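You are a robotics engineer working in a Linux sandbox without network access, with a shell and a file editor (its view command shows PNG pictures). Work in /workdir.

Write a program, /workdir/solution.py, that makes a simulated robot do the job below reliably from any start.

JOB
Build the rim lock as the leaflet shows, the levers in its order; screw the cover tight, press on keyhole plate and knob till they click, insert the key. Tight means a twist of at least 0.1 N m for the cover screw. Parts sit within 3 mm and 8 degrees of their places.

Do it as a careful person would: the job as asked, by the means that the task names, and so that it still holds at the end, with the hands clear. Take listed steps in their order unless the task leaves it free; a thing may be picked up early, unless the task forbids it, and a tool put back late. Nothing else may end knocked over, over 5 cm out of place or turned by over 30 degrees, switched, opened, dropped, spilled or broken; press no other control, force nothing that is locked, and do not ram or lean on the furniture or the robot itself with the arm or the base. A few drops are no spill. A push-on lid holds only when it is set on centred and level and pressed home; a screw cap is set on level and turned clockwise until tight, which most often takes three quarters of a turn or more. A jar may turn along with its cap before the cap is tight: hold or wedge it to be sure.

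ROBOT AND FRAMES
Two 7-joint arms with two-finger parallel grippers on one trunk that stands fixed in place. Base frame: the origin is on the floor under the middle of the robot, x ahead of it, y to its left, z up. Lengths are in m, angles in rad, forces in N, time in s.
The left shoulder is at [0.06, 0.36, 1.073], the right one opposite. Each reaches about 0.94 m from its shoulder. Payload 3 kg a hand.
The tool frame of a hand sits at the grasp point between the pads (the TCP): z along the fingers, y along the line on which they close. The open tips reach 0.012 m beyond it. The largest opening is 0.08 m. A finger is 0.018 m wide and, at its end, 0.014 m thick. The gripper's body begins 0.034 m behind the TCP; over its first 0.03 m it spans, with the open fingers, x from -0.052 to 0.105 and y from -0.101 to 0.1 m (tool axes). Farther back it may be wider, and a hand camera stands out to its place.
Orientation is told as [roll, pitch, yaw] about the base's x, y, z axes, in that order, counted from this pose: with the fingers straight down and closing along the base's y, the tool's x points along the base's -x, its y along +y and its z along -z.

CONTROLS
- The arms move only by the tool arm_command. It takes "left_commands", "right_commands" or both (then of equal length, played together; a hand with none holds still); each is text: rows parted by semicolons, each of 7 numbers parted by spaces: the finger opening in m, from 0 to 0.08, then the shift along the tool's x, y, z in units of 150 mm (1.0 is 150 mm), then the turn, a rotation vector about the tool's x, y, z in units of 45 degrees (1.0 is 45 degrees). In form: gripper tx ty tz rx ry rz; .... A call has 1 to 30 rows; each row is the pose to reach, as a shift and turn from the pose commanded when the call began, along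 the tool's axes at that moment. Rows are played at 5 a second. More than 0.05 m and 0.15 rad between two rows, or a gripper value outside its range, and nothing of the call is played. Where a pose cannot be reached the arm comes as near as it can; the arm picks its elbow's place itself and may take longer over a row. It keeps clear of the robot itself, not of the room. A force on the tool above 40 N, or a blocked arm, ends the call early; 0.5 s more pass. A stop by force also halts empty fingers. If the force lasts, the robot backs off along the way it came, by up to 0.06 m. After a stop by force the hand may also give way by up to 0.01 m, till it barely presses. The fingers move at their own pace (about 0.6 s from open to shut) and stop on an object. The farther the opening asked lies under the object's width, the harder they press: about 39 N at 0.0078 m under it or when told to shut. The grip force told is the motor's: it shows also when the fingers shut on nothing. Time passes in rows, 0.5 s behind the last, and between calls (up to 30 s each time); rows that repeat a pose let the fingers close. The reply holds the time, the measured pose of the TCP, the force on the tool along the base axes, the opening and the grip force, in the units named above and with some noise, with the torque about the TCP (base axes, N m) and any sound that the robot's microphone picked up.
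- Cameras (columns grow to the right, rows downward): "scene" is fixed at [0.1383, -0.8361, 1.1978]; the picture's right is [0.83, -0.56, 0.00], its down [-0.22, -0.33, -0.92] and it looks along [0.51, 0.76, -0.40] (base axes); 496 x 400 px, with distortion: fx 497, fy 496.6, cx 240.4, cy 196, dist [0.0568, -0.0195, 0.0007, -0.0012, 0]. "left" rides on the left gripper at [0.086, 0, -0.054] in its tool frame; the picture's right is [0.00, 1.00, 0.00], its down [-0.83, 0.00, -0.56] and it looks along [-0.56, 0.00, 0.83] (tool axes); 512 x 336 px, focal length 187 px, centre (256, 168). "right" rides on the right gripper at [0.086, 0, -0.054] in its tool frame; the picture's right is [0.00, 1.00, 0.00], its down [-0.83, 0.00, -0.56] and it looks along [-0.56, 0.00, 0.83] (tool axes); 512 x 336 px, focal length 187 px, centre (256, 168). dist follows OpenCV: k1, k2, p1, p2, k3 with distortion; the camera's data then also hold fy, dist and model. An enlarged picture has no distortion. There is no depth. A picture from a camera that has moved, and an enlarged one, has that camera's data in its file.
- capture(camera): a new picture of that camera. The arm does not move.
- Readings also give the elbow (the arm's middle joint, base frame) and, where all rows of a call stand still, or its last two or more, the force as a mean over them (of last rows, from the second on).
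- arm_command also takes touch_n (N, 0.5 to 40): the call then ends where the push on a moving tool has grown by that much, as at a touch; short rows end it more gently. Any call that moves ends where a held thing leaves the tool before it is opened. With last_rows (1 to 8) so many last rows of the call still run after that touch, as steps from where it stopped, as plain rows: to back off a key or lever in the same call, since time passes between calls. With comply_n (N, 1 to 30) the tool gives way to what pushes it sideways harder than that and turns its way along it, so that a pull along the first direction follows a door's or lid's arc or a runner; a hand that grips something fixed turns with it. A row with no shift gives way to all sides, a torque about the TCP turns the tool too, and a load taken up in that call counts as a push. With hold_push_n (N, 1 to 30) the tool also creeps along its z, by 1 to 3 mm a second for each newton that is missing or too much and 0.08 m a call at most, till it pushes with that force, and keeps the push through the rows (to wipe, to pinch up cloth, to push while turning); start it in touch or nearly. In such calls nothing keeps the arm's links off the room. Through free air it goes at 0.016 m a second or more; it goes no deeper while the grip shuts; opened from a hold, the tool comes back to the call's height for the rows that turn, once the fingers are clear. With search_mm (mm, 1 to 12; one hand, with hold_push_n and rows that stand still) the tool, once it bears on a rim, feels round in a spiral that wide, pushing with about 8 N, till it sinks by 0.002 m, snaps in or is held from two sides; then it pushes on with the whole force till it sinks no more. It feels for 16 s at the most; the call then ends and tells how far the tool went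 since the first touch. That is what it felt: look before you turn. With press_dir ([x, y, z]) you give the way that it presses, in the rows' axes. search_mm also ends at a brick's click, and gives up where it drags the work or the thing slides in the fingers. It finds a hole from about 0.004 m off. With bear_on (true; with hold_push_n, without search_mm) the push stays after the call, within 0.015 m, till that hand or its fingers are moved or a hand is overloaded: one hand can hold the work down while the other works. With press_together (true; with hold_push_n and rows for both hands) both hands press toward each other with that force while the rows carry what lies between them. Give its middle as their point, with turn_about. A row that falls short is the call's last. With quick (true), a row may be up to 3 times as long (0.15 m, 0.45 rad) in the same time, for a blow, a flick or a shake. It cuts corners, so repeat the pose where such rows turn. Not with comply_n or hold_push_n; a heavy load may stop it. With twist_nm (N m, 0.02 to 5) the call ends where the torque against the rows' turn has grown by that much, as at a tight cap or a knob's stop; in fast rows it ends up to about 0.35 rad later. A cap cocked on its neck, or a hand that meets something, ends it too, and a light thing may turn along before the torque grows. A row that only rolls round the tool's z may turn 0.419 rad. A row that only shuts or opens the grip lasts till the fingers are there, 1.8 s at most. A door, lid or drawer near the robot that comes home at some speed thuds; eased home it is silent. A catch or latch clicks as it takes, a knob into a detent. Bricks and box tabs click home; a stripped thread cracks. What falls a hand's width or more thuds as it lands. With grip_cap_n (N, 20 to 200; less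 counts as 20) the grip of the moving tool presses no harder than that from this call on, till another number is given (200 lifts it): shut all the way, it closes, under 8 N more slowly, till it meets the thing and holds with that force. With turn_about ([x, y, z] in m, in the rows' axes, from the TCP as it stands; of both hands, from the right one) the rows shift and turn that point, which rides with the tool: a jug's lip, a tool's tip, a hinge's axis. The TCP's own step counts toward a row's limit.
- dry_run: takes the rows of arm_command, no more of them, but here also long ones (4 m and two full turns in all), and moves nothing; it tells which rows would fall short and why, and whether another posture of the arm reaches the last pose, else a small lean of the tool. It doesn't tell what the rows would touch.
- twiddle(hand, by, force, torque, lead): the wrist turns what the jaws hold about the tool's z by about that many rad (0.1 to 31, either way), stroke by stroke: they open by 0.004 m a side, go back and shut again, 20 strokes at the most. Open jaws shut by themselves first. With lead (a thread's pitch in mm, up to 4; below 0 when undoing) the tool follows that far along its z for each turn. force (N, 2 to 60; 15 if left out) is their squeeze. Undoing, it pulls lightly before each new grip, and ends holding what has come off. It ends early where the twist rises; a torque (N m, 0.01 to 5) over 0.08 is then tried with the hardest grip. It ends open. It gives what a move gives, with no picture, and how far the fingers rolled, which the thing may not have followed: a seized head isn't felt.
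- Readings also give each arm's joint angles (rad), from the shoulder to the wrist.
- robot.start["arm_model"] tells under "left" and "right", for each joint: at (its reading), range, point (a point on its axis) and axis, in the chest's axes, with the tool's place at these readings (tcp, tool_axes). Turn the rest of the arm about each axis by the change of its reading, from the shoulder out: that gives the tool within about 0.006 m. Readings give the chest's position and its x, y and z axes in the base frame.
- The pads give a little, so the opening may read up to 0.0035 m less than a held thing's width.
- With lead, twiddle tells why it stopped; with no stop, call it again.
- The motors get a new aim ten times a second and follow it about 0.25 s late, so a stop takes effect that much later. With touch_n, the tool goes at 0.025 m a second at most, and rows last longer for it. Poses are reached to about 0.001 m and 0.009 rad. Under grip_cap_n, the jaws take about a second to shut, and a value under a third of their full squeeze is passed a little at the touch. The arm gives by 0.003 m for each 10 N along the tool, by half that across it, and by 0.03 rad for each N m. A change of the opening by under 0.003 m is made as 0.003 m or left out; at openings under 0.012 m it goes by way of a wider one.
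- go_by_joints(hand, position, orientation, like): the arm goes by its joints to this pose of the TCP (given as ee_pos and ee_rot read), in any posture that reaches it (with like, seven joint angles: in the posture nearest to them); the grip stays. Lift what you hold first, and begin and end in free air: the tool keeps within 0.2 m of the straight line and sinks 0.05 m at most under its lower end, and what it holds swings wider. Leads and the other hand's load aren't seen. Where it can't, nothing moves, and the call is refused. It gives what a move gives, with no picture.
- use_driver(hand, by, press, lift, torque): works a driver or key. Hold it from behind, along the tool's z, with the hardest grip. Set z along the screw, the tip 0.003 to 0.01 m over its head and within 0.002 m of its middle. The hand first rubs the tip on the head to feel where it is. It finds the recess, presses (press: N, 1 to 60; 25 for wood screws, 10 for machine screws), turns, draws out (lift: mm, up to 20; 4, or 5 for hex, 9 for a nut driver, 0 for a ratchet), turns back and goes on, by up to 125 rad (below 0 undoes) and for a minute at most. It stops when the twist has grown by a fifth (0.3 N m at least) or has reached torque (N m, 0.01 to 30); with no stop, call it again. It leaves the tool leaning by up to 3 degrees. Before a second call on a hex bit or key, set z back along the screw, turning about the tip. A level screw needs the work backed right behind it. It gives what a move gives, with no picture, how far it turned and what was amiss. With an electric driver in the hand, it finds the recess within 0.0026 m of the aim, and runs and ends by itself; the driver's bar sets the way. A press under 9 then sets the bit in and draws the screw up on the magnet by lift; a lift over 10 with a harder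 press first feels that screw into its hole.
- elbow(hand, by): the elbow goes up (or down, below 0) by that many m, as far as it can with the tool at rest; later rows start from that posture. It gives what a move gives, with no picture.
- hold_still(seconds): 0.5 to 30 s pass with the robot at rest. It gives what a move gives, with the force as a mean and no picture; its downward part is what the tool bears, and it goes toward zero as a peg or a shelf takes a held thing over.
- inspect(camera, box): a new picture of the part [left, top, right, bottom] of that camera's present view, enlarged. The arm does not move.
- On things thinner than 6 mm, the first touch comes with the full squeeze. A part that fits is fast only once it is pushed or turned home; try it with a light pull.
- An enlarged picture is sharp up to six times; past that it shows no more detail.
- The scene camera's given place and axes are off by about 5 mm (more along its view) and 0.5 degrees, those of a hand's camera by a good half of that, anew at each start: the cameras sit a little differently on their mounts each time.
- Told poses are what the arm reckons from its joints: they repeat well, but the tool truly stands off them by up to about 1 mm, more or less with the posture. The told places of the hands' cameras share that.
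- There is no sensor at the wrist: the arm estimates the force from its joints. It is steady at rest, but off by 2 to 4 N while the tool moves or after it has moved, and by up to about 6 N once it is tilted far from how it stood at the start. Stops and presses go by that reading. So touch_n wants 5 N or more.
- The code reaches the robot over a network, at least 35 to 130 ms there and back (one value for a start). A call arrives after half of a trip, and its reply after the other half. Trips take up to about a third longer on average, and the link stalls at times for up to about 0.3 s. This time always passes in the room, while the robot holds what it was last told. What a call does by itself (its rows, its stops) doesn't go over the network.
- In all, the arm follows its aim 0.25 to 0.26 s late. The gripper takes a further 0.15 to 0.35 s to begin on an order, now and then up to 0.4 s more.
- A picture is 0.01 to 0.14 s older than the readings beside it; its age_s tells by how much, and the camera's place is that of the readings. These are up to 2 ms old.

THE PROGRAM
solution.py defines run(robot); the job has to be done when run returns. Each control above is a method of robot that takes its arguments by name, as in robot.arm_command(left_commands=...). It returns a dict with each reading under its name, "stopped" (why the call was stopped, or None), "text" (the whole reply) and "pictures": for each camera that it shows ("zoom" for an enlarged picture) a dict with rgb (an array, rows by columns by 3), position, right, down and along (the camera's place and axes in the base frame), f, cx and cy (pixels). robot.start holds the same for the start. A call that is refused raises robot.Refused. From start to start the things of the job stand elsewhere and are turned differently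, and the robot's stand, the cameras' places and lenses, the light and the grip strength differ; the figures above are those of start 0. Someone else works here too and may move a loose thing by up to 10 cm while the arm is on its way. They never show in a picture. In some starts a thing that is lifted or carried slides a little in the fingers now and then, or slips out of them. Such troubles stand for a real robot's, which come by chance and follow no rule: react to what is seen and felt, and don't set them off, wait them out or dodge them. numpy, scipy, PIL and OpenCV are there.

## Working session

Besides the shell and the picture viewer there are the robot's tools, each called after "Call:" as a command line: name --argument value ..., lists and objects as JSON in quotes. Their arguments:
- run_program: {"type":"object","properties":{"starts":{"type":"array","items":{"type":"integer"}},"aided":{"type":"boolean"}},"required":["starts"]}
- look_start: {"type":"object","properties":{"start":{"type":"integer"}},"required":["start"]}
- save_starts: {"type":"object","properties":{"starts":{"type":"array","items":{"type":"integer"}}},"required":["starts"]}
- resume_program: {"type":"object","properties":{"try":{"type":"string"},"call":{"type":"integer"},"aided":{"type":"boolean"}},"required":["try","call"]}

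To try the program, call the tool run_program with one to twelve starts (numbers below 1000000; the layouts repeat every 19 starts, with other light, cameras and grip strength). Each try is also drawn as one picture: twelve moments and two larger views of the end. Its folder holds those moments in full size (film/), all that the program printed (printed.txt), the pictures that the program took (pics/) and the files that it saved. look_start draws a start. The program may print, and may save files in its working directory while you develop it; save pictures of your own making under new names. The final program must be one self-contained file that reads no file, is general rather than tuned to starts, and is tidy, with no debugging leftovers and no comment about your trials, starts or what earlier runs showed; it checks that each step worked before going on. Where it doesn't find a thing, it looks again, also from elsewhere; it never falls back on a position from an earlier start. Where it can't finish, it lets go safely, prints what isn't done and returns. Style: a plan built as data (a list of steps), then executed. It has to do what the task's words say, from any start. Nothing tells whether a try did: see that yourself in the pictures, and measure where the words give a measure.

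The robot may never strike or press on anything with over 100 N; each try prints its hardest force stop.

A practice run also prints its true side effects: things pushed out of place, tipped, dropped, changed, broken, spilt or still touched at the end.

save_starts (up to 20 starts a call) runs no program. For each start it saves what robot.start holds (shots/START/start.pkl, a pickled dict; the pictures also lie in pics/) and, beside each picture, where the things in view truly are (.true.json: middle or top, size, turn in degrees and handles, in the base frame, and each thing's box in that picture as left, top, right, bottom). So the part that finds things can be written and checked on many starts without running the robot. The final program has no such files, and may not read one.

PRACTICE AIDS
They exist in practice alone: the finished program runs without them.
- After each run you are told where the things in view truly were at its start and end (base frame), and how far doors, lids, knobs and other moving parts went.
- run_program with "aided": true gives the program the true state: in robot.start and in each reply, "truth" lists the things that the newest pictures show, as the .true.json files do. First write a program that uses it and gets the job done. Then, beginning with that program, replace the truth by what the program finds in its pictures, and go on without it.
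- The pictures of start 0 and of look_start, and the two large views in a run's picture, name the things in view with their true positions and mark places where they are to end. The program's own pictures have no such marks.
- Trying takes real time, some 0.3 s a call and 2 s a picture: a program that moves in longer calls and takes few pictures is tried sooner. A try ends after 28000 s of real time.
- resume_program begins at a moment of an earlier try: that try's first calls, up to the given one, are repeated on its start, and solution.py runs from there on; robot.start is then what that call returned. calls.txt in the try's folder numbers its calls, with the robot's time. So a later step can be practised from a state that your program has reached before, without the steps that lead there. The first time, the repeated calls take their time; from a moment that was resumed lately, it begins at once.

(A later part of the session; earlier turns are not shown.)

Call:
run_program --starts '[20,21,27,29]'

```text
start 20: the program ran to its end; ended at 58 s after 42 calls; force stops 0; side effects: none; picture: runs/036_start20/film.png
truly, at the start (base frame, m): rim lock case middle [0.776, -0.053, 0.758], turned -98.0 degrees; dead bolt middle [0.883, 0.146, 0.75], turned -90.0 degrees; red lever middle [0.692, 0.163, 0.757], turned -84.0 degrees; yellow lever middle [0.74, 0.272, 0.757], turned -84.0 degrees; green lever middle [0.635, 0.157, 0.757], turned -84.0 degrees; blue lever middle [0.682, 0.267, 0.757], turned -84.0 degrees; white lever middle [0.75, 0.169, 0.757], turned -84.0 degrees; bevelled latch middle [0.838, 0.286, 0.749], turned -107.0 degrees; brass follower middle [0.694, 0.355, 0.75], turned -78.0 degrees; copper link middle [0.796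, -0.265, 0.758], turned -88.0 degrees; snib slide middle [0.841, -0.293, 0.758], turned -88.0 degrees; black lock cover middle [0.838, -0.444, 0.746], turned -75.0 degrees; square spindle middle [0.672, -0.234, 0.773], turned -88.0 degrees; brass rose middle [0.628, 0.261, 0.752], turned -84.0 degrees; long door key middle [0.677, -0.306, 0.786], turned -88.0 degrees; cover screw middle [0.612, -0.236, 0.756], turned -88.0 degrees
truly, at the end (base frame, m): rim lock case middle [0.776, -0.053, 0.758], turned -98.0 degrees; dead bolt middle [0.883, 0.146, 0.75], turned -90.0 degrees; red lever middle [0.692, 0.163, 0.757], turned -84.0 degrees; yellow lever middle [0.74, 0.272, 0.757], turned -84.0 degrees; green lever middle [0.635, 0.157, 0.757], turned -84.0 degrees; blue lever middle [0.682, 0.267, 0.757], turned -84.0 degrees; white lever middle [0.75, 0.169, 0.757], turned -84.0 degrees; bevelled latch middle [0.838, 0.286, 0.749], turned -107.0 degrees; brass follower middle [0.694, 0.355, 0.75], turned -78.0 degrees; latch spring middle [0.839, -0.237, 0.759], turned -88.0 degrees; copper link middle [0.796, -0.265, 0.758], turned -88.0 degrees; snib slide middle [0.841, -0.293, 0.758], turned -88.0 degrees; black lock cover middle [0.838, -0.444, 0.746], turned -75.0 degrees; square spindle middle [0.672, -0.234, 0.773], turned -88.0 degrees; brass rose middle [0.628, 0.261, 0.752], turned -84.0 degrees; long door key middle [0.677, -0.306, 0.786], turned -88.0 degrees
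CRASH    grasp = self.approach(arm, name, choose)
  File "solution.py", line 1837, in approach
    self.lookout.check(arm, name)
    ~~~~~~~~~~~~~~~~~~^^^^^^^^^^^
  File "solution.py", line 1546, in check
    fit = self.follow(pictures, kind, guess, [3, 3, 0.6, 0.4, 0.4, 4], 6, 6)
  File "solution.py", line 1539, in follow
    return best_fit(pictures, kind.shape, [guess, *guesses], doubt, 0.03 + kind.vague, frame=frame, prior=prior)
TypeError: best_fit() takes 4 positional arguments but 5 were given

FAILED 3
CRASH    grasp = self.approach(arm, name, choose)
  File "solution.py", line 1837, in approach
    self.lookout.check(arm, name)
    ~~~~~~~~~~~~~~~~~~^^^^^^^^^^^
  File "solution.py", line 1546, in check
    fit = self.follow(pictures, kind, guess, [3, 3, 0.6, 0.4, 0.4, 4], 6, 6)
  File "solution.py", line 1539, in follow
    return best_fit(pictures, kind.shape, [guess, *guesses], doubt, 0.03 + kind.vague, frame=frame, prior=prior)
TypeError: best_fit() takes 4 positional arguments but 5 were given

FAILED 15
end 00:03 109 s

start 21: the program ran to its end; ended at 60 s after 43 calls; force stops 0; side effects: none; picture: runs/036_start21/film.png
truly, at the start (base frame, m): rim lock case middle [0.799, -0.084, 0.758], turned -80.0 degrees; dead bolt middle [0.84, 0.127, 0.75], turned -102.0 degrees; red lever middle [0.673, 0.142, 0.757], turned -101.0 degrees; yellow lever middle [0.75, 0.233, 0.757], turned -101.0 degrees; green lever middle [0.616, 0.154, 0.757], turned -101.0 degrees; blue lever middle [0.694, 0.244, 0.757], turned -101.0 degrees; white lever middle [0.73, 0.131, 0.757], turned -101.0 degrees; bevelled latch middle [0.916, 0.222, 0.749], turned -80.0 degrees; brass follower middle [0.809, 0.383, 0.75], turned -62.0 degrees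; latch spring middle [0.862, -0.264, 0.759], turned -92.0 degrees; copper link middle [0.817, -0.288, 0.758], turned -92.0 degrees; snib slide middle [0.86, -0.32, 0.758], turned -92.0 degrees; black lock cover middle [0.691, -0.456, 0.746], turned -102.0 degrees; square spindle middle [0.696, -0.248, 0.773], turned -92.0 degrees; brass rose middle [0.641, 0.255, 0.752], turned -101.0 degrees; long door key middle [0.696, -0.32, 0.786], turned -92.0 degrees
truly, at the end (base frame, m): rim lock case middle [0.799, -0.084, 0.758], turned -80.0 degrees; dead bolt middle [0.84, 0.127, 0.75], turned -102.0 degrees; red lever middle [0.673, 0.142, 0.757], turned -101.0 degrees; yellow lever middle [0.75, 0.233, 0.757], turned -101.0 degrees; green lever middle [0.616, 0.154, 0.757], turned -101.0 degrees; blue lever middle [0.694, 0.244, 0.757], turned -101.0 degrees; white lever middle [0.73, 0.131, 0.757], turned -101.0 degrees; bevelled latch middle [0.916, 0.222, 0.749], turned -80.0 degrees; brass follower middle [0.809, 0.383, 0.75], turned -62.0 degrees; latch spring middle [0.862, -0.264, 0.759], turned -92.0 degrees; copper link middle [0.817, -0.288, 0.758], turned -92.0 degrees; snib slide middle [0.86, -0.32, 0.758], turned -92.0 degrees; black lock cover middle [0.691, -0.456, 0.746], turned -102.0 degrees; square spindle middle [0.696, -0.248, 0.773], turned -92.0 degrees; brass rose middle [0.641, 0.255, 0.752], turned -101.0 degrees; long door key middle [0.696, -0.32, 0.786], turned -92.0 degrees
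CRASH    grasp = self.approach(arm, name, choose)
  File "solution.py", line 1837, in approach
    self.lookout.check(arm, name)
    ~~~~~~~~~~~~~~~~~~^^^^^^^^^^^
  File "solution.py", line 1546, in check
    fit = self.follow(pictures, kind, guess, [3, 3, 0.6, 0.4, 0.4, 4], 6, 6)
  File "solution.py", line 1539, in follow
    return best_fit(pictures, kind.shape, [guess, *guesses], doubt, 0.03 + kind.vague, frame=frame, prior=prior)
TypeError: best_fit() takes 4 positional arguments but 5 were given

FAILED 2
CRASH    grasp = self.approach(arm, name, choose)
  File "solution.py", line 1837, in approach
    self.lookout.check(arm, name)
    ~~~~~~~~~~~~~~~~~~^^^^^^^^^^^
  File "solution.py", line 1546, in check
    fit = self.follow(pictures, kind, guess, [3, 3, 0.6, 0.4, 0.4, 4], 6, 6)
  File "solution.py", line 1539, in follow
    return best_fit(pictures, kind.shape, [guess, *guesses], doubt, 0.03 + kind.vague, frame=frame, prior=prior)
TypeError: best_fit() takes 4 positional arguments but 5 were given

FAILED 3
end 00:03 115 s

start 27: the program ran to its end; ended at 56 s after 42 calls; force stops 0; side effects: none; picture: runs/036_start27/film.png
truly, at the start (base frame, m): rim lock case middle [0.799, -0.078, 0.758], turned -91.0 degrees; dead bolt middle [0.876, 0.116, 0.75], turned -90.0 degrees; red lever middle [0.677, 0.131, 0.757], turned -95.0 degrees; yellow lever middle [0.745, 0.229, 0.757], turned -95.0 degrees; green lever middle [0.619, 0.136, 0.757], turned -95.0 degrees; blue lever middle [0.687, 0.234, 0.757], turned -95.0 degrees; white lever middle [0.735, 0.125, 0.757], turned -95.0 degrees; bevelled latch middle [0.877, 0.299, 0.749], turned -77.0 degrees; brass follower middle [0.747, 0.37, 0.75], turned -110.0 degrees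; latch spring middle [0.828, -0.243, 0.759], turned -87.0 degrees; copper link middle [0.786, -0.271, 0.758], turned -87.0 degrees; snib slide middle [0.831, -0.299, 0.758], turned -87.0 degrees; black lock cover middle [0.804, -0.483, 0.746], turned -72.0 degrees; square spindle middle [0.662, -0.242, 0.773], turned -87.0 degrees; brass rose middle [0.633, 0.239, 0.752], turned -95.0 degrees; long door key middle [0.668, -0.314, 0.786], turned -87.0 degrees
truly, at the end (base frame, m): rim lock case middle [0.799, -0.078, 0.758], turned -91.0 degrees; dead bolt middle [0.876, 0.116, 0.75], turned -90.0 degrees; red lever middle [0.677, 0.131, 0.757], turned -95.0 degrees; yellow lever middle [0.745, 0.229, 0.757], turned -95.0 degrees; green lever middle [0.619, 0.136, 0.757], turned -95.0 degrees; blue lever middle [0.687, 0.234, 0.757], turned -95.0 degrees; white lever middle [0.735, 0.125, 0.757], turned -95.0 degrees; bevelled latch middle [0.877, 0.299, 0.749], turned -77.0 degrees; brass follower middle [0.747, 0.37, 0.75], turned -110.0 degrees; latch spring middle [0.828, -0.243, 0.759], turned -87.0 degrees; copper link middle [0.786, -0.271, 0.758], turned -87.0 degrees; snib slide middle [0.831, -0.299, 0.758], turned -87.0 degrees; black lock cover middle [0.804, -0.483, 0.746], turned -72.0 degrees; square spindle middle [0.662, -0.242, 0.773], turned -87.0 degrees; brass rose middle [0.633, 0.239, 0.752], turned -95.0 degrees; long door key middle [0.668, -0.314, 0.786], turned -87.0 degrees
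CRASH    grasp = self.approach(arm, name, choose)
  File "solution.py", line 1837, in approach
    self.lookout.check(arm, name)
    ~~~~~~~~~~~~~~~~~~^^^^^^^^^^^
  File "solution.py", line 1546, in check
    fit = self.follow(pictures, kind, guess, [3, 3, 0.6, 0.4, 0.4, 4], 6, 6)
  File "solution.py", line 1539, in follow
    return best_fit(pictures, kind.shape, [guess, *guesses], doubt, 0.03 + kind.vague, frame=frame, prior=prior)
TypeError: best_fit() takes 4 positional arguments but 5 were given

FAILED 3
CRASH    grasp = self.approach(arm, name, choose)
  File "solution.py", line 1837, in approach
    self.lookout.check(arm, name)
    ~~~~~~~~~~~~~~~~~~^^^^^^^^^^^
  File "solution.py", line 1546, in check
    fit = self.follow(pictures, kind, guess, [3, 3, 0.6, 0.4, 0.4, 4], 6, 6)
  File "solution.py", line 1539, in follow
    return best_fit(pictures, kind.shape, [guess, *guesses], doubt, 0.03 + kind.vague, frame=frame, prior=prior)
TypeError: best_fit() takes 4 positional arguments but 5 were given

FAILED 15
end 00:03 112 s

start 29: the program ran to its end; ended at 61 s after 43 calls; force stops 0; side effects: none; picture: runs/036_start29/film.png
truly, at the start (base frame, m): rim lock case middle [0.813, -0.057, 0.758], turned -90.0 degrees; dead bolt middle [0.839, 0.141, 0.75], turned -93.0 degrees; red lever middle [0.69, 0.131, 0.757], turned -98.0 degrees; yellow lever middle [0.762, 0.227, 0.757], turned -98.0 degrees; green lever middle [0.633, 0.139, 0.757], turned -98.0 degrees; blue lever middle [0.704, 0.234, 0.757], turned -98.0 degrees; white lever middle [0.748, 0.124, 0.757], turned -98.0 degrees; bevelled latch middle [0.916, 0.245, 0.749], turned -66.0 degrees; brass follower middle [0.775, 0.375, 0.75], turned -105.0 degrees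; latch spring middle [0.835, -0.247, 0.759], turned -88.0 degrees; copper link middle [0.792, -0.274, 0.758], turned -88.0 degrees; snib slide middle [0.836, -0.303, 0.758], turned -88.0 degrees; black lock cover middle [0.692, -0.464, 0.746], turned -117.0 degrees; square spindle middle [0.669, -0.242, 0.773], turned -88.0 degrees; brass rose middle [0.651, 0.241, 0.752], turned -98.0 degrees; long door key middle [0.673, -0.314, 0.786], turned -88.0 degrees
truly, at the end (base frame, m): rim lock case middle [0.813, -0.057, 0.758], turned -90.0 degrees; dead bolt middle [0.839, 0.141, 0.75], turned -93.0 degrees; red lever middle [0.69, 0.131, 0.757], turned -98.0 degrees; yellow lever middle [0.762, 0.227, 0.757], turned -98.0 degrees; green lever middle [0.633, 0.139, 0.757], turned -98.0 degrees; blue lever middle [0.704, 0.234, 0.757], turned -98.0 degrees; white lever middle [0.748, 0.124, 0.757], turned -98.0 degrees; bevelled latch middle [0.916, 0.245, 0.749], turned -66.0 degrees; brass follower middle [0.775, 0.375, 0.75], turned -105.0 degrees; latch spring middle [0.835, -0.247, 0.759], turned -88.0 degrees; copper link middle [0.792, -0.274, 0.758], turned -88.0 degrees; snib slide middle [0.836, -0.303, 0.758], turned -88.0 degrees; black lock cover middle [0.692, -0.464, 0.746], turned -117.0 degrees; square spindle middle [0.669, -0.242, 0.773], turned -88.0 degrees; brass rose middle [0.651, 0.241, 0.752], turned -98.0 degrees; long door key middle [0.673, -0.314, 0.786], turned -88.0 degrees
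CRASH    grasp = self.approach(arm, name, choose)
  File "solution.py", line 1837, in approach
    self.lookout.check(arm, name)
    ~~~~~~~~~~~~~~~~~~^^^^^^^^^^^
  File "solution.py", line 1546, in check
    fit = self.follow(pictures, kind, guess, [3, 3, 0.6, 0.4, 0.4, 4], 6, 6)
  File "solution.py", line 1539, in follow
    return best_fit(pictures, kind.shape, [guess, *guesses], doubt, 0.03 + kind.vague, frame=frame, prior=prior)
TypeError: best_fit() takes 4 positional arguments but 5 were given

FAILED 3
CRASH    grasp = self.approach(arm, name, choose)
  File "solution.py", line 1837, in approach
    self.lookout.check(arm, name)
    ~~~~~~~~~~~~~~~~~~^^^^^^^^^^^
  File "solution.py", line 1546, in check
    fit = self.follow(pictures, kind, guess, [3, 3, 0.6, 0.4, 0.4, 4], 6, 6)
  File "solution.py", line 1539, in follow
    return best_fit(pictures, kind.shape, [guess, *guesses], doubt, 0.03 + kind.vague, frame=frame, prior=prior)
TypeError: best_fit() takes 4 positional arguments but 5 were given

FAILED 15
end 00:03 115 s
```

```bash
cd /workdir && wc -l src/*.py && cat src/f_lookout.py
```

```text
   263 src/a_geometry.py
   367 src/b_models.py
   236 src/c_vision.py
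   242 src/d_arm.py
   246 src/e_bench.py
   256 src/f_lookout.py
   626 src/g_locksmith.py
    56 src/h_plan.py
  2292 total
from e_bench import *

# ----------------------------------------------------------------------------
# Looking for things and measuring them
# ----------------------------------------------------------------------------

PAINTS = {"red": (1.0, 0.0, 0.0), "yellow": (1.0, 0.85, 0.0), "green": (0.0, 1.0, 0.2), "blue": (0.0, 0.25, 1.0)}
LEVERS = [f"{colour} lever" for colour in LEVER_COLOURS]
PAINTED = grid((6, 1), (7, 1)) + (16, 0, 3)


def colour_at(picture, points):
    pixels = picture.project(points)
    pixels = np.rint(pixels[picture.inside(pixels)]).astype(int)
    return np.median(picture.rgb[pixels[:, 1], pixels[:, 0]], axis=0) if len(pixels) else np.zeros(3)


def tint_of(colour):
    return (colour + 1) / (colour + 1).sum()


def name_paints(samples):
    """Which lever each of five colour samples shows, and whether that is clear."""
    samples = np.asarray(samples, float) + 1
    best = None
    for order in permutations(LEVER_COLOURS):
        tints = np.log(samples / samples[order.index("white")])
        tints -= tints.mean(1, keepdims=True)
        matches = [unit(tint) @ unit(PAINTS[colour] - np.mean(PAINTS[colour]))
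                   for tint, colour in zip(tints, order) if colour != "white"]
        if best is None or sum(matches) > sum(best[0]):
            best = matches, order
    return [f"{colour} lever" for colour in best[1]], min(best[0]) > 0.7


class Lookout:
    """Keeps the bench's poses true to what the hands' cameras see."""

    SIDES = {
        "left": ((570, 970, 0, 470),
                 {"tray": pose(), "bolt": pose(), "latch": pose(), "follower": pose(), "rose": shift(z=8)}),
        "right": ((570, 970, -580, 30),
                  {"case": shift(z=3), "rack": pose(), "cover": pose(), "screwdriver": DRIVER.rests()[1]}),
    }
    FOUND, SEEN, SPOTTED, CLEAR, SURE = 0.42, 0.4, 0.5, 0.6, 0.75

    def __init__(self, bench, arms):
        self.bench, self.arms, self.tints = bench, arms, {}

    def screen(self, pictures, arm, *without):
        """Tells the pictures what stands in their way."""
        hands = [body for other in self.arms for body in fingers_at(other.pose, other.width)]
        hands += [(PALM, other.pose) for other in self.arms if other is not arm]
        for picture in pictures:
            picture.blockers = hands + self.bench.bodies("mat", "leaflet", *without)
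        return pictures

    def overview(self, arm, area, zoom=3):
        region = at_height(rectangle(area[0] - 20, area[1] + 20, area[2] - 30, area[3] + 30), TABLE)
        return arm.panorama(region, zoom)

    def survey(self, arm):
        """Notes what is still unknown on this arm's side; tells whether nothing is missing now."""
        area, rests = self.SIDES[arm.side]
        picture = self.overview(arm, area)
        for name, rest in rests.items():
            if name not in self.bench.loose:
                fit = search(picture, KINDS[name], area, [TABLE], [rest])[0]
                if fit.score > self.FOUND:
                    self.bench.loose[name] = fit.pose
        wanted = list(rests)
        if "case" in self.bench.loose:
            self.bench.loose.setdefault("mat", lifted(self.bench.pose("case"), -3))
        if "rack" in rests and "rack" in self.bench.loose:
            for name, place in RACK_PLACES.items():
                self.bench.loose.setdefault(name, self.bench.pose("rack") @ place)
        if "tray" in rests:
            wanted += LEVERS
            if LEVERS[0] not in self.bench.loose:
                self.find_levers(picture, area)
        return all(name in self.bench.loose for name in wanted)

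    def find_levers(self, picture, area):
        places = []
        for fit in search(picture, LEVER, area, [TABLE + 16], count=14):
            middle = apply(fit.pose, LEVER.shape.middle)
            if fit.score > self.FOUND and all(
                    np.linalg.norm(middle - apply(other, LEVER.shape.middle)) > 25 for other in places):
                places.append(fit.pose)
        if len(places) >= len(LEVERS):
            samples = [colour_at(picture, apply(place, PAINTED)) for place in places[:len(LEVERS)]]
            names, clear = name_paints(samples)
            if clear:
                self.bench.loose.update(zip(names, places))
                self.tints.update(zip(names, map(tint_of, samples)))

    def read_leaflet(self, arm):
        """The levers in the leaflet's order, from the icons of its five lever panels; None if unclear."""
        shape, sheet = KINDS["leaflet"].shape, flat(945, -80, TABLE + 8.4)
        picture = arm.panorama(apply(sheet, shape.corners * (1, 1.7, 1.1)), 3)
        guesses = best_guesses([picture], shape, [sheet @ turn("z", yaw) for yaw in np.arange(-16, 17, 1.5)],
                               grid((80, 4), (200, 4)), 3, 6)
        fit = best_fit([picture], shape, guesses, [10, 10, 1, 0.3, 0.3, 5], reaches=(6, 4, 3, 2, 1.5, 1.5))
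        paints = [apply(fit.pose @ LEANING, grid((1, 0.25), (1, 0.25)) + icon) for icon in LEVER_ICONS]
        if fit.share < 0.7 or not picture.unblocked(np.vstack(paints), 3).all():
            return None
        self.bench.loose["leaflet"] = fit.pose
        names, clear = name_paints([colour_at(picture, paint) for paint in paints])
        return names if clear else None

    def is_itself(self, picture, name, place):
        """Tells a lever from the others by its paint."""
        if name not in LEVERS:
            return True
        paint = apply(place, PAINTED)
        paint = paint[picture.unblocked(paint)]
        tint = tint_of(colour_at(picture, paint))
        return not len(paint) or name == min(LEVERS, key=lambda lever: np.abs(self.tints[lever] - tint).sum())

    def at_rest(self, name, fit, way=(0, 0, 1)):
        """The fit set down along the way into its place in the rack, or on what is under it, if that is near."""
        if name in RACK_PLACES:
            miss = (self.bench.pose("rack") @ RACK_PLACES[name] - fit.pose)[:3, 3]
            if np.linalg.norm(miss) < 8 and tilt_of(fit.pose) < 8:
                return Fit(pose(miss[2] * np.divide(way, way[2])) @ fit.pose, fit.share, fit.count)
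        place = self.bench.ground_of(name).settled(self.bench.kind(name).shape, fit.pose, way)
        return fit if place is None else Fit(place, fit.share, fit.count)

    def spot(self, pictures, name, area, likely=()):
        """The poses in which two views of an area show a thing, the clearest first.

        It may be in one of the `likely` poses, or anywhere else, also on other things or on its side.
        """
        kind, ground = self.bench.kind(name), self.bench.ground_of(name)
        shape, heights = kind.shape, TABLE + np.array((2, 14, 28) if kind.grips else (2,))
        twins = [self.bench.pose(other) for other in (*self.bench.loose, *self.bench.built)
                 if other != name and KINDS[other] is kind and (other in self.bench.loose or name not in LEVERS)]
        starts = []
        for picture in pictures:
            picture.blockers = picture.blockers[:2]
            for rough in search(picture, kind, area, heights, kind.rests(), count=12):
                sight = picture.camera[:3, 3] - apply(rough.pose, shape.middle)
                rises = TABLE + np.arange(-3, 40, 1.5) - shape.bottom(rough.pose)
                starts.append((rough.pose, np.outer(rises / sight[2], sight), False))
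        starts += [(place, grid((3, 1), (3, 1), (3, 1)), True) for place in likely]
        self.hide_behind_others(pictures, name)
        fits = []
        for start, shifts, is_likely in starts:
            fit = best_fit(pictures, shape, best_guesses(pictures, shape, [start], shifts, 1.5, 1), [5, 5, 5, 4, 4, 5],
                           reaches=(3, 2, 1.5, 1, 0.7, 0.6), frame=pose(shape.middle))
            place = fit.pose if is_likely else ground.settled(shape, fit.pose)
            if (place is not None and fit.share > self.SPOTTED and self.is_itself(pictures[0], name, fit.pose)
                    and all(apart(place, twin) > 6 for twin in twins)):
                fits.append((fit.score + 0.05 * is_likely, place))
        places = []
        for _, place in sorted(fits, key=lambda row: -row[0]):
            if all(np.abs(apply(place, shape.corners) - apply(other, shape.corners)).max() > 5 for other in places):
                places.append(place)
        return places

    def hide_behind_others(self, pictures, name):
        for picture in pictures:
            picture.blockers = picture.blockers[:2] + self.bench.bodies("mat", "leaflet", name,
                                                                        *self.bench.load_of(name))

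    def confirm(self, pictures, name, guess):
        """Fits a thing to close pictures from several sides."""
        self.hide_behind_others(pictures, name)
        return self.at_rest(name, self.follow(pictures, self.bench.kind(name), guess, [3, 3, 3, 5, 5, 5], 4, 6, 4))

    def follow(self, pictures, kind, guess, doubt, reach, swing, rise=0.0, tilts=0, prior=None):
        """Fits a thing near its guessed pose.

        It may be off by `reach` mm aside, `rise` mm in height, `swing` degrees of yaw and `tilts` steps of tilt.
        """
        if not kind.shows_yaw and tilt_of(guess) < 30:
            swing, doubt = 0, [*doubt[:5], 0.01]
        slack = float(np.clip(reach / 8, 0.5, 1.5))
        step = np.degrees(2 * slack / kind.shape.radius)
        middle = pose(apply(guess, kind.shape.middle))
        places = [middle @ turn("zxy", angles) @ inverse(middle) @ guess
                  for angles in grid((swing, step), (tilts, 1), (tilts, 1)) * (1, *2 * [min(2 * step, 12)])]
        shifts = grid((reach, slack), (reach, slack), (rise, slack))
        guesses = best_guesses(pictures, kind.shape, places, shifts, slack, 2 + tilts)
        frame = pose(kind.shape.middle) @ level_frame(guess)
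        return best_fit(pictures, kind.shape, [guess, *guesses], doubt, 0.03 + kind.vague, frame=frame, prior=prior)

    def check(self, arm, name):
        """Measures a loose thing anew from close by."""
        guess, kind = self.bench.pose(name), self.bench.kind(name)
        picture = arm.look(apply(guess, kind.shape.corners), 8)
        pictures = self.screen([picture], arm, name)
        fit = self.follow(pictures, kind, guess, [3, 3, 0.6, 0.4, 0.4, 4], 6, 6)
        if fit.share < self.SURE:
            askew = self.follow(pictures, kind, guess, [3, 3, 3, 6, 6, 4], 12, 12, 9, 2)
            if askew.share > max(fit.share + 0.12 + kind.vague, self.SPOTTED):
                sight = picture.camera[:3, 3] - apply(askew.pose, kind.shape.middle)
                fit = self.at_rest(name, askew, sight)
        if fit.share < self.SEEN or not self.is_itself(picture, name, fit.pose):
            raise Setback(f"the {name} is not where it was", name)
        if self.bench.carrier_of(name) == "rack" and name in RACK_PLACES:
            rack = self.bench.pose("rack")
            if apart(fit.pose, rack @ RACK_PLACES[name]) < 8:
                self.bench.put("rack", pose((fit.pose - rack @ RACK_PLACES[name])[:3, 3]) @ rack)
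        self.bench.put(name, fit.pose)

    def view_lock(self, arms, points):
        """Each arm's picture of these points; the first arm tells where the lock is, the others follow it."""
        kind, views = self.bench.kind("case"), []
        for arm in arms:
            guess = self.bench.pose("case")
            pair = [arm.look(apply(guess, kind.shape.corners)), arm.look(points, 6)]
            self.screen(pair, arm, "case", *(["cover"] if kind is CLOSED_CASE else []))
            fit = self.follow(pair, kind, guess, [3, 3, 1.5, 0.5, 0.5, 3], 9 if views else 5, 3)
            if fit.share > self.SEEN:
                if not views:
                    self.bench.put("case", fit.pose)
                pair[1].camera = self.bench.pose("case") @ inverse(fit.pose) @ pair[1].camera
                views.append((arm, pair[1]))
            elif not views:
                raise Setback("the lock is not where it was", "case")
        return views

    def screened(self, views, name):
        return [self.screen([picture], arm, name)[0] for arm, picture in views]

    def in_hand(self, views, name, tool, grasp):
        """Fits a held part, which may have slid or swung between the pads, or been gripped askew."""
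        kind, pictures, best = KINDS[name], self.screened(views, name), None
        spin = 0.01 if not kind.shows_yaw else 4 if grasp.grip.round else 0.7
        step = np.degrees(1.6 / kind.shape.radius)
        for slide, swing, cock in ((6, 3 * step, 0), (12, 30, 0), (6, 15, 24)):
            places = [tool @ turn("yxz", angles) @ inverse(grasp.tool) for angles in grid((swing, step), (cock, 8))]
            slides = grid((slide, 0.75), (cock / 8, 1), (slide, 0.75)) @ tool[:3, :3].T
            guesses = [tool @ inverse(grasp.tool), *best_guesses(pictures, kind.shape, places, slides, 0.75, 2)]
            fit = best_fit(pictures, kind.shape, guesses, [1.5, 0.4 + cock / 24, 1.5, 0.5 + cock / 8, 2, spin],
                           favour=0.06 + kind.vague, frame=grasp.tool)
            if best is None or fit.share > best.share + 0.1 + kind.vague:
                best = fit
            if best.share > self.CLEAR:
                break
        return best

    def driver_in_hand(self, views, tool, grasp, swing):
        """Fits the held screwdriver, which may have swung by so many degrees; its far end shifts much with that."""
        pictures, guess = self.screened(views, "screwdriver"), tool @ inverse(grasp.tool)
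        places = [tool @ turn("y", angle) @ inverse(grasp.tool) for angle, _, _ in grid((swing, 2))]
        guesses = best_guesses(pictures, DRIVER.shape, places, grid((10, 1), (10, 1), (10, 1)), 1.0, 3)
        return best_fit(pictures, DRIVER.shape, [guess, *guesses], [2, 1, 2, 1.5, 4, 1.5], 0.03,
                        frame=grasp.tool, prior=guess)

    def in_lock(self, views, name, guess, play, rise=0.0):
        """Fits a part in the lock; it may stand about `play` mm off the guess, and lean a little."""
        doubt = [1.5, 1.5, play, 2 * play, 2 * play, 3 * play]
        return self.follow(self.screened(views, name), KINDS[name], guess, doubt, 2 + play, 3 * play, rise, int(play),
                           None if rise else guess)
```

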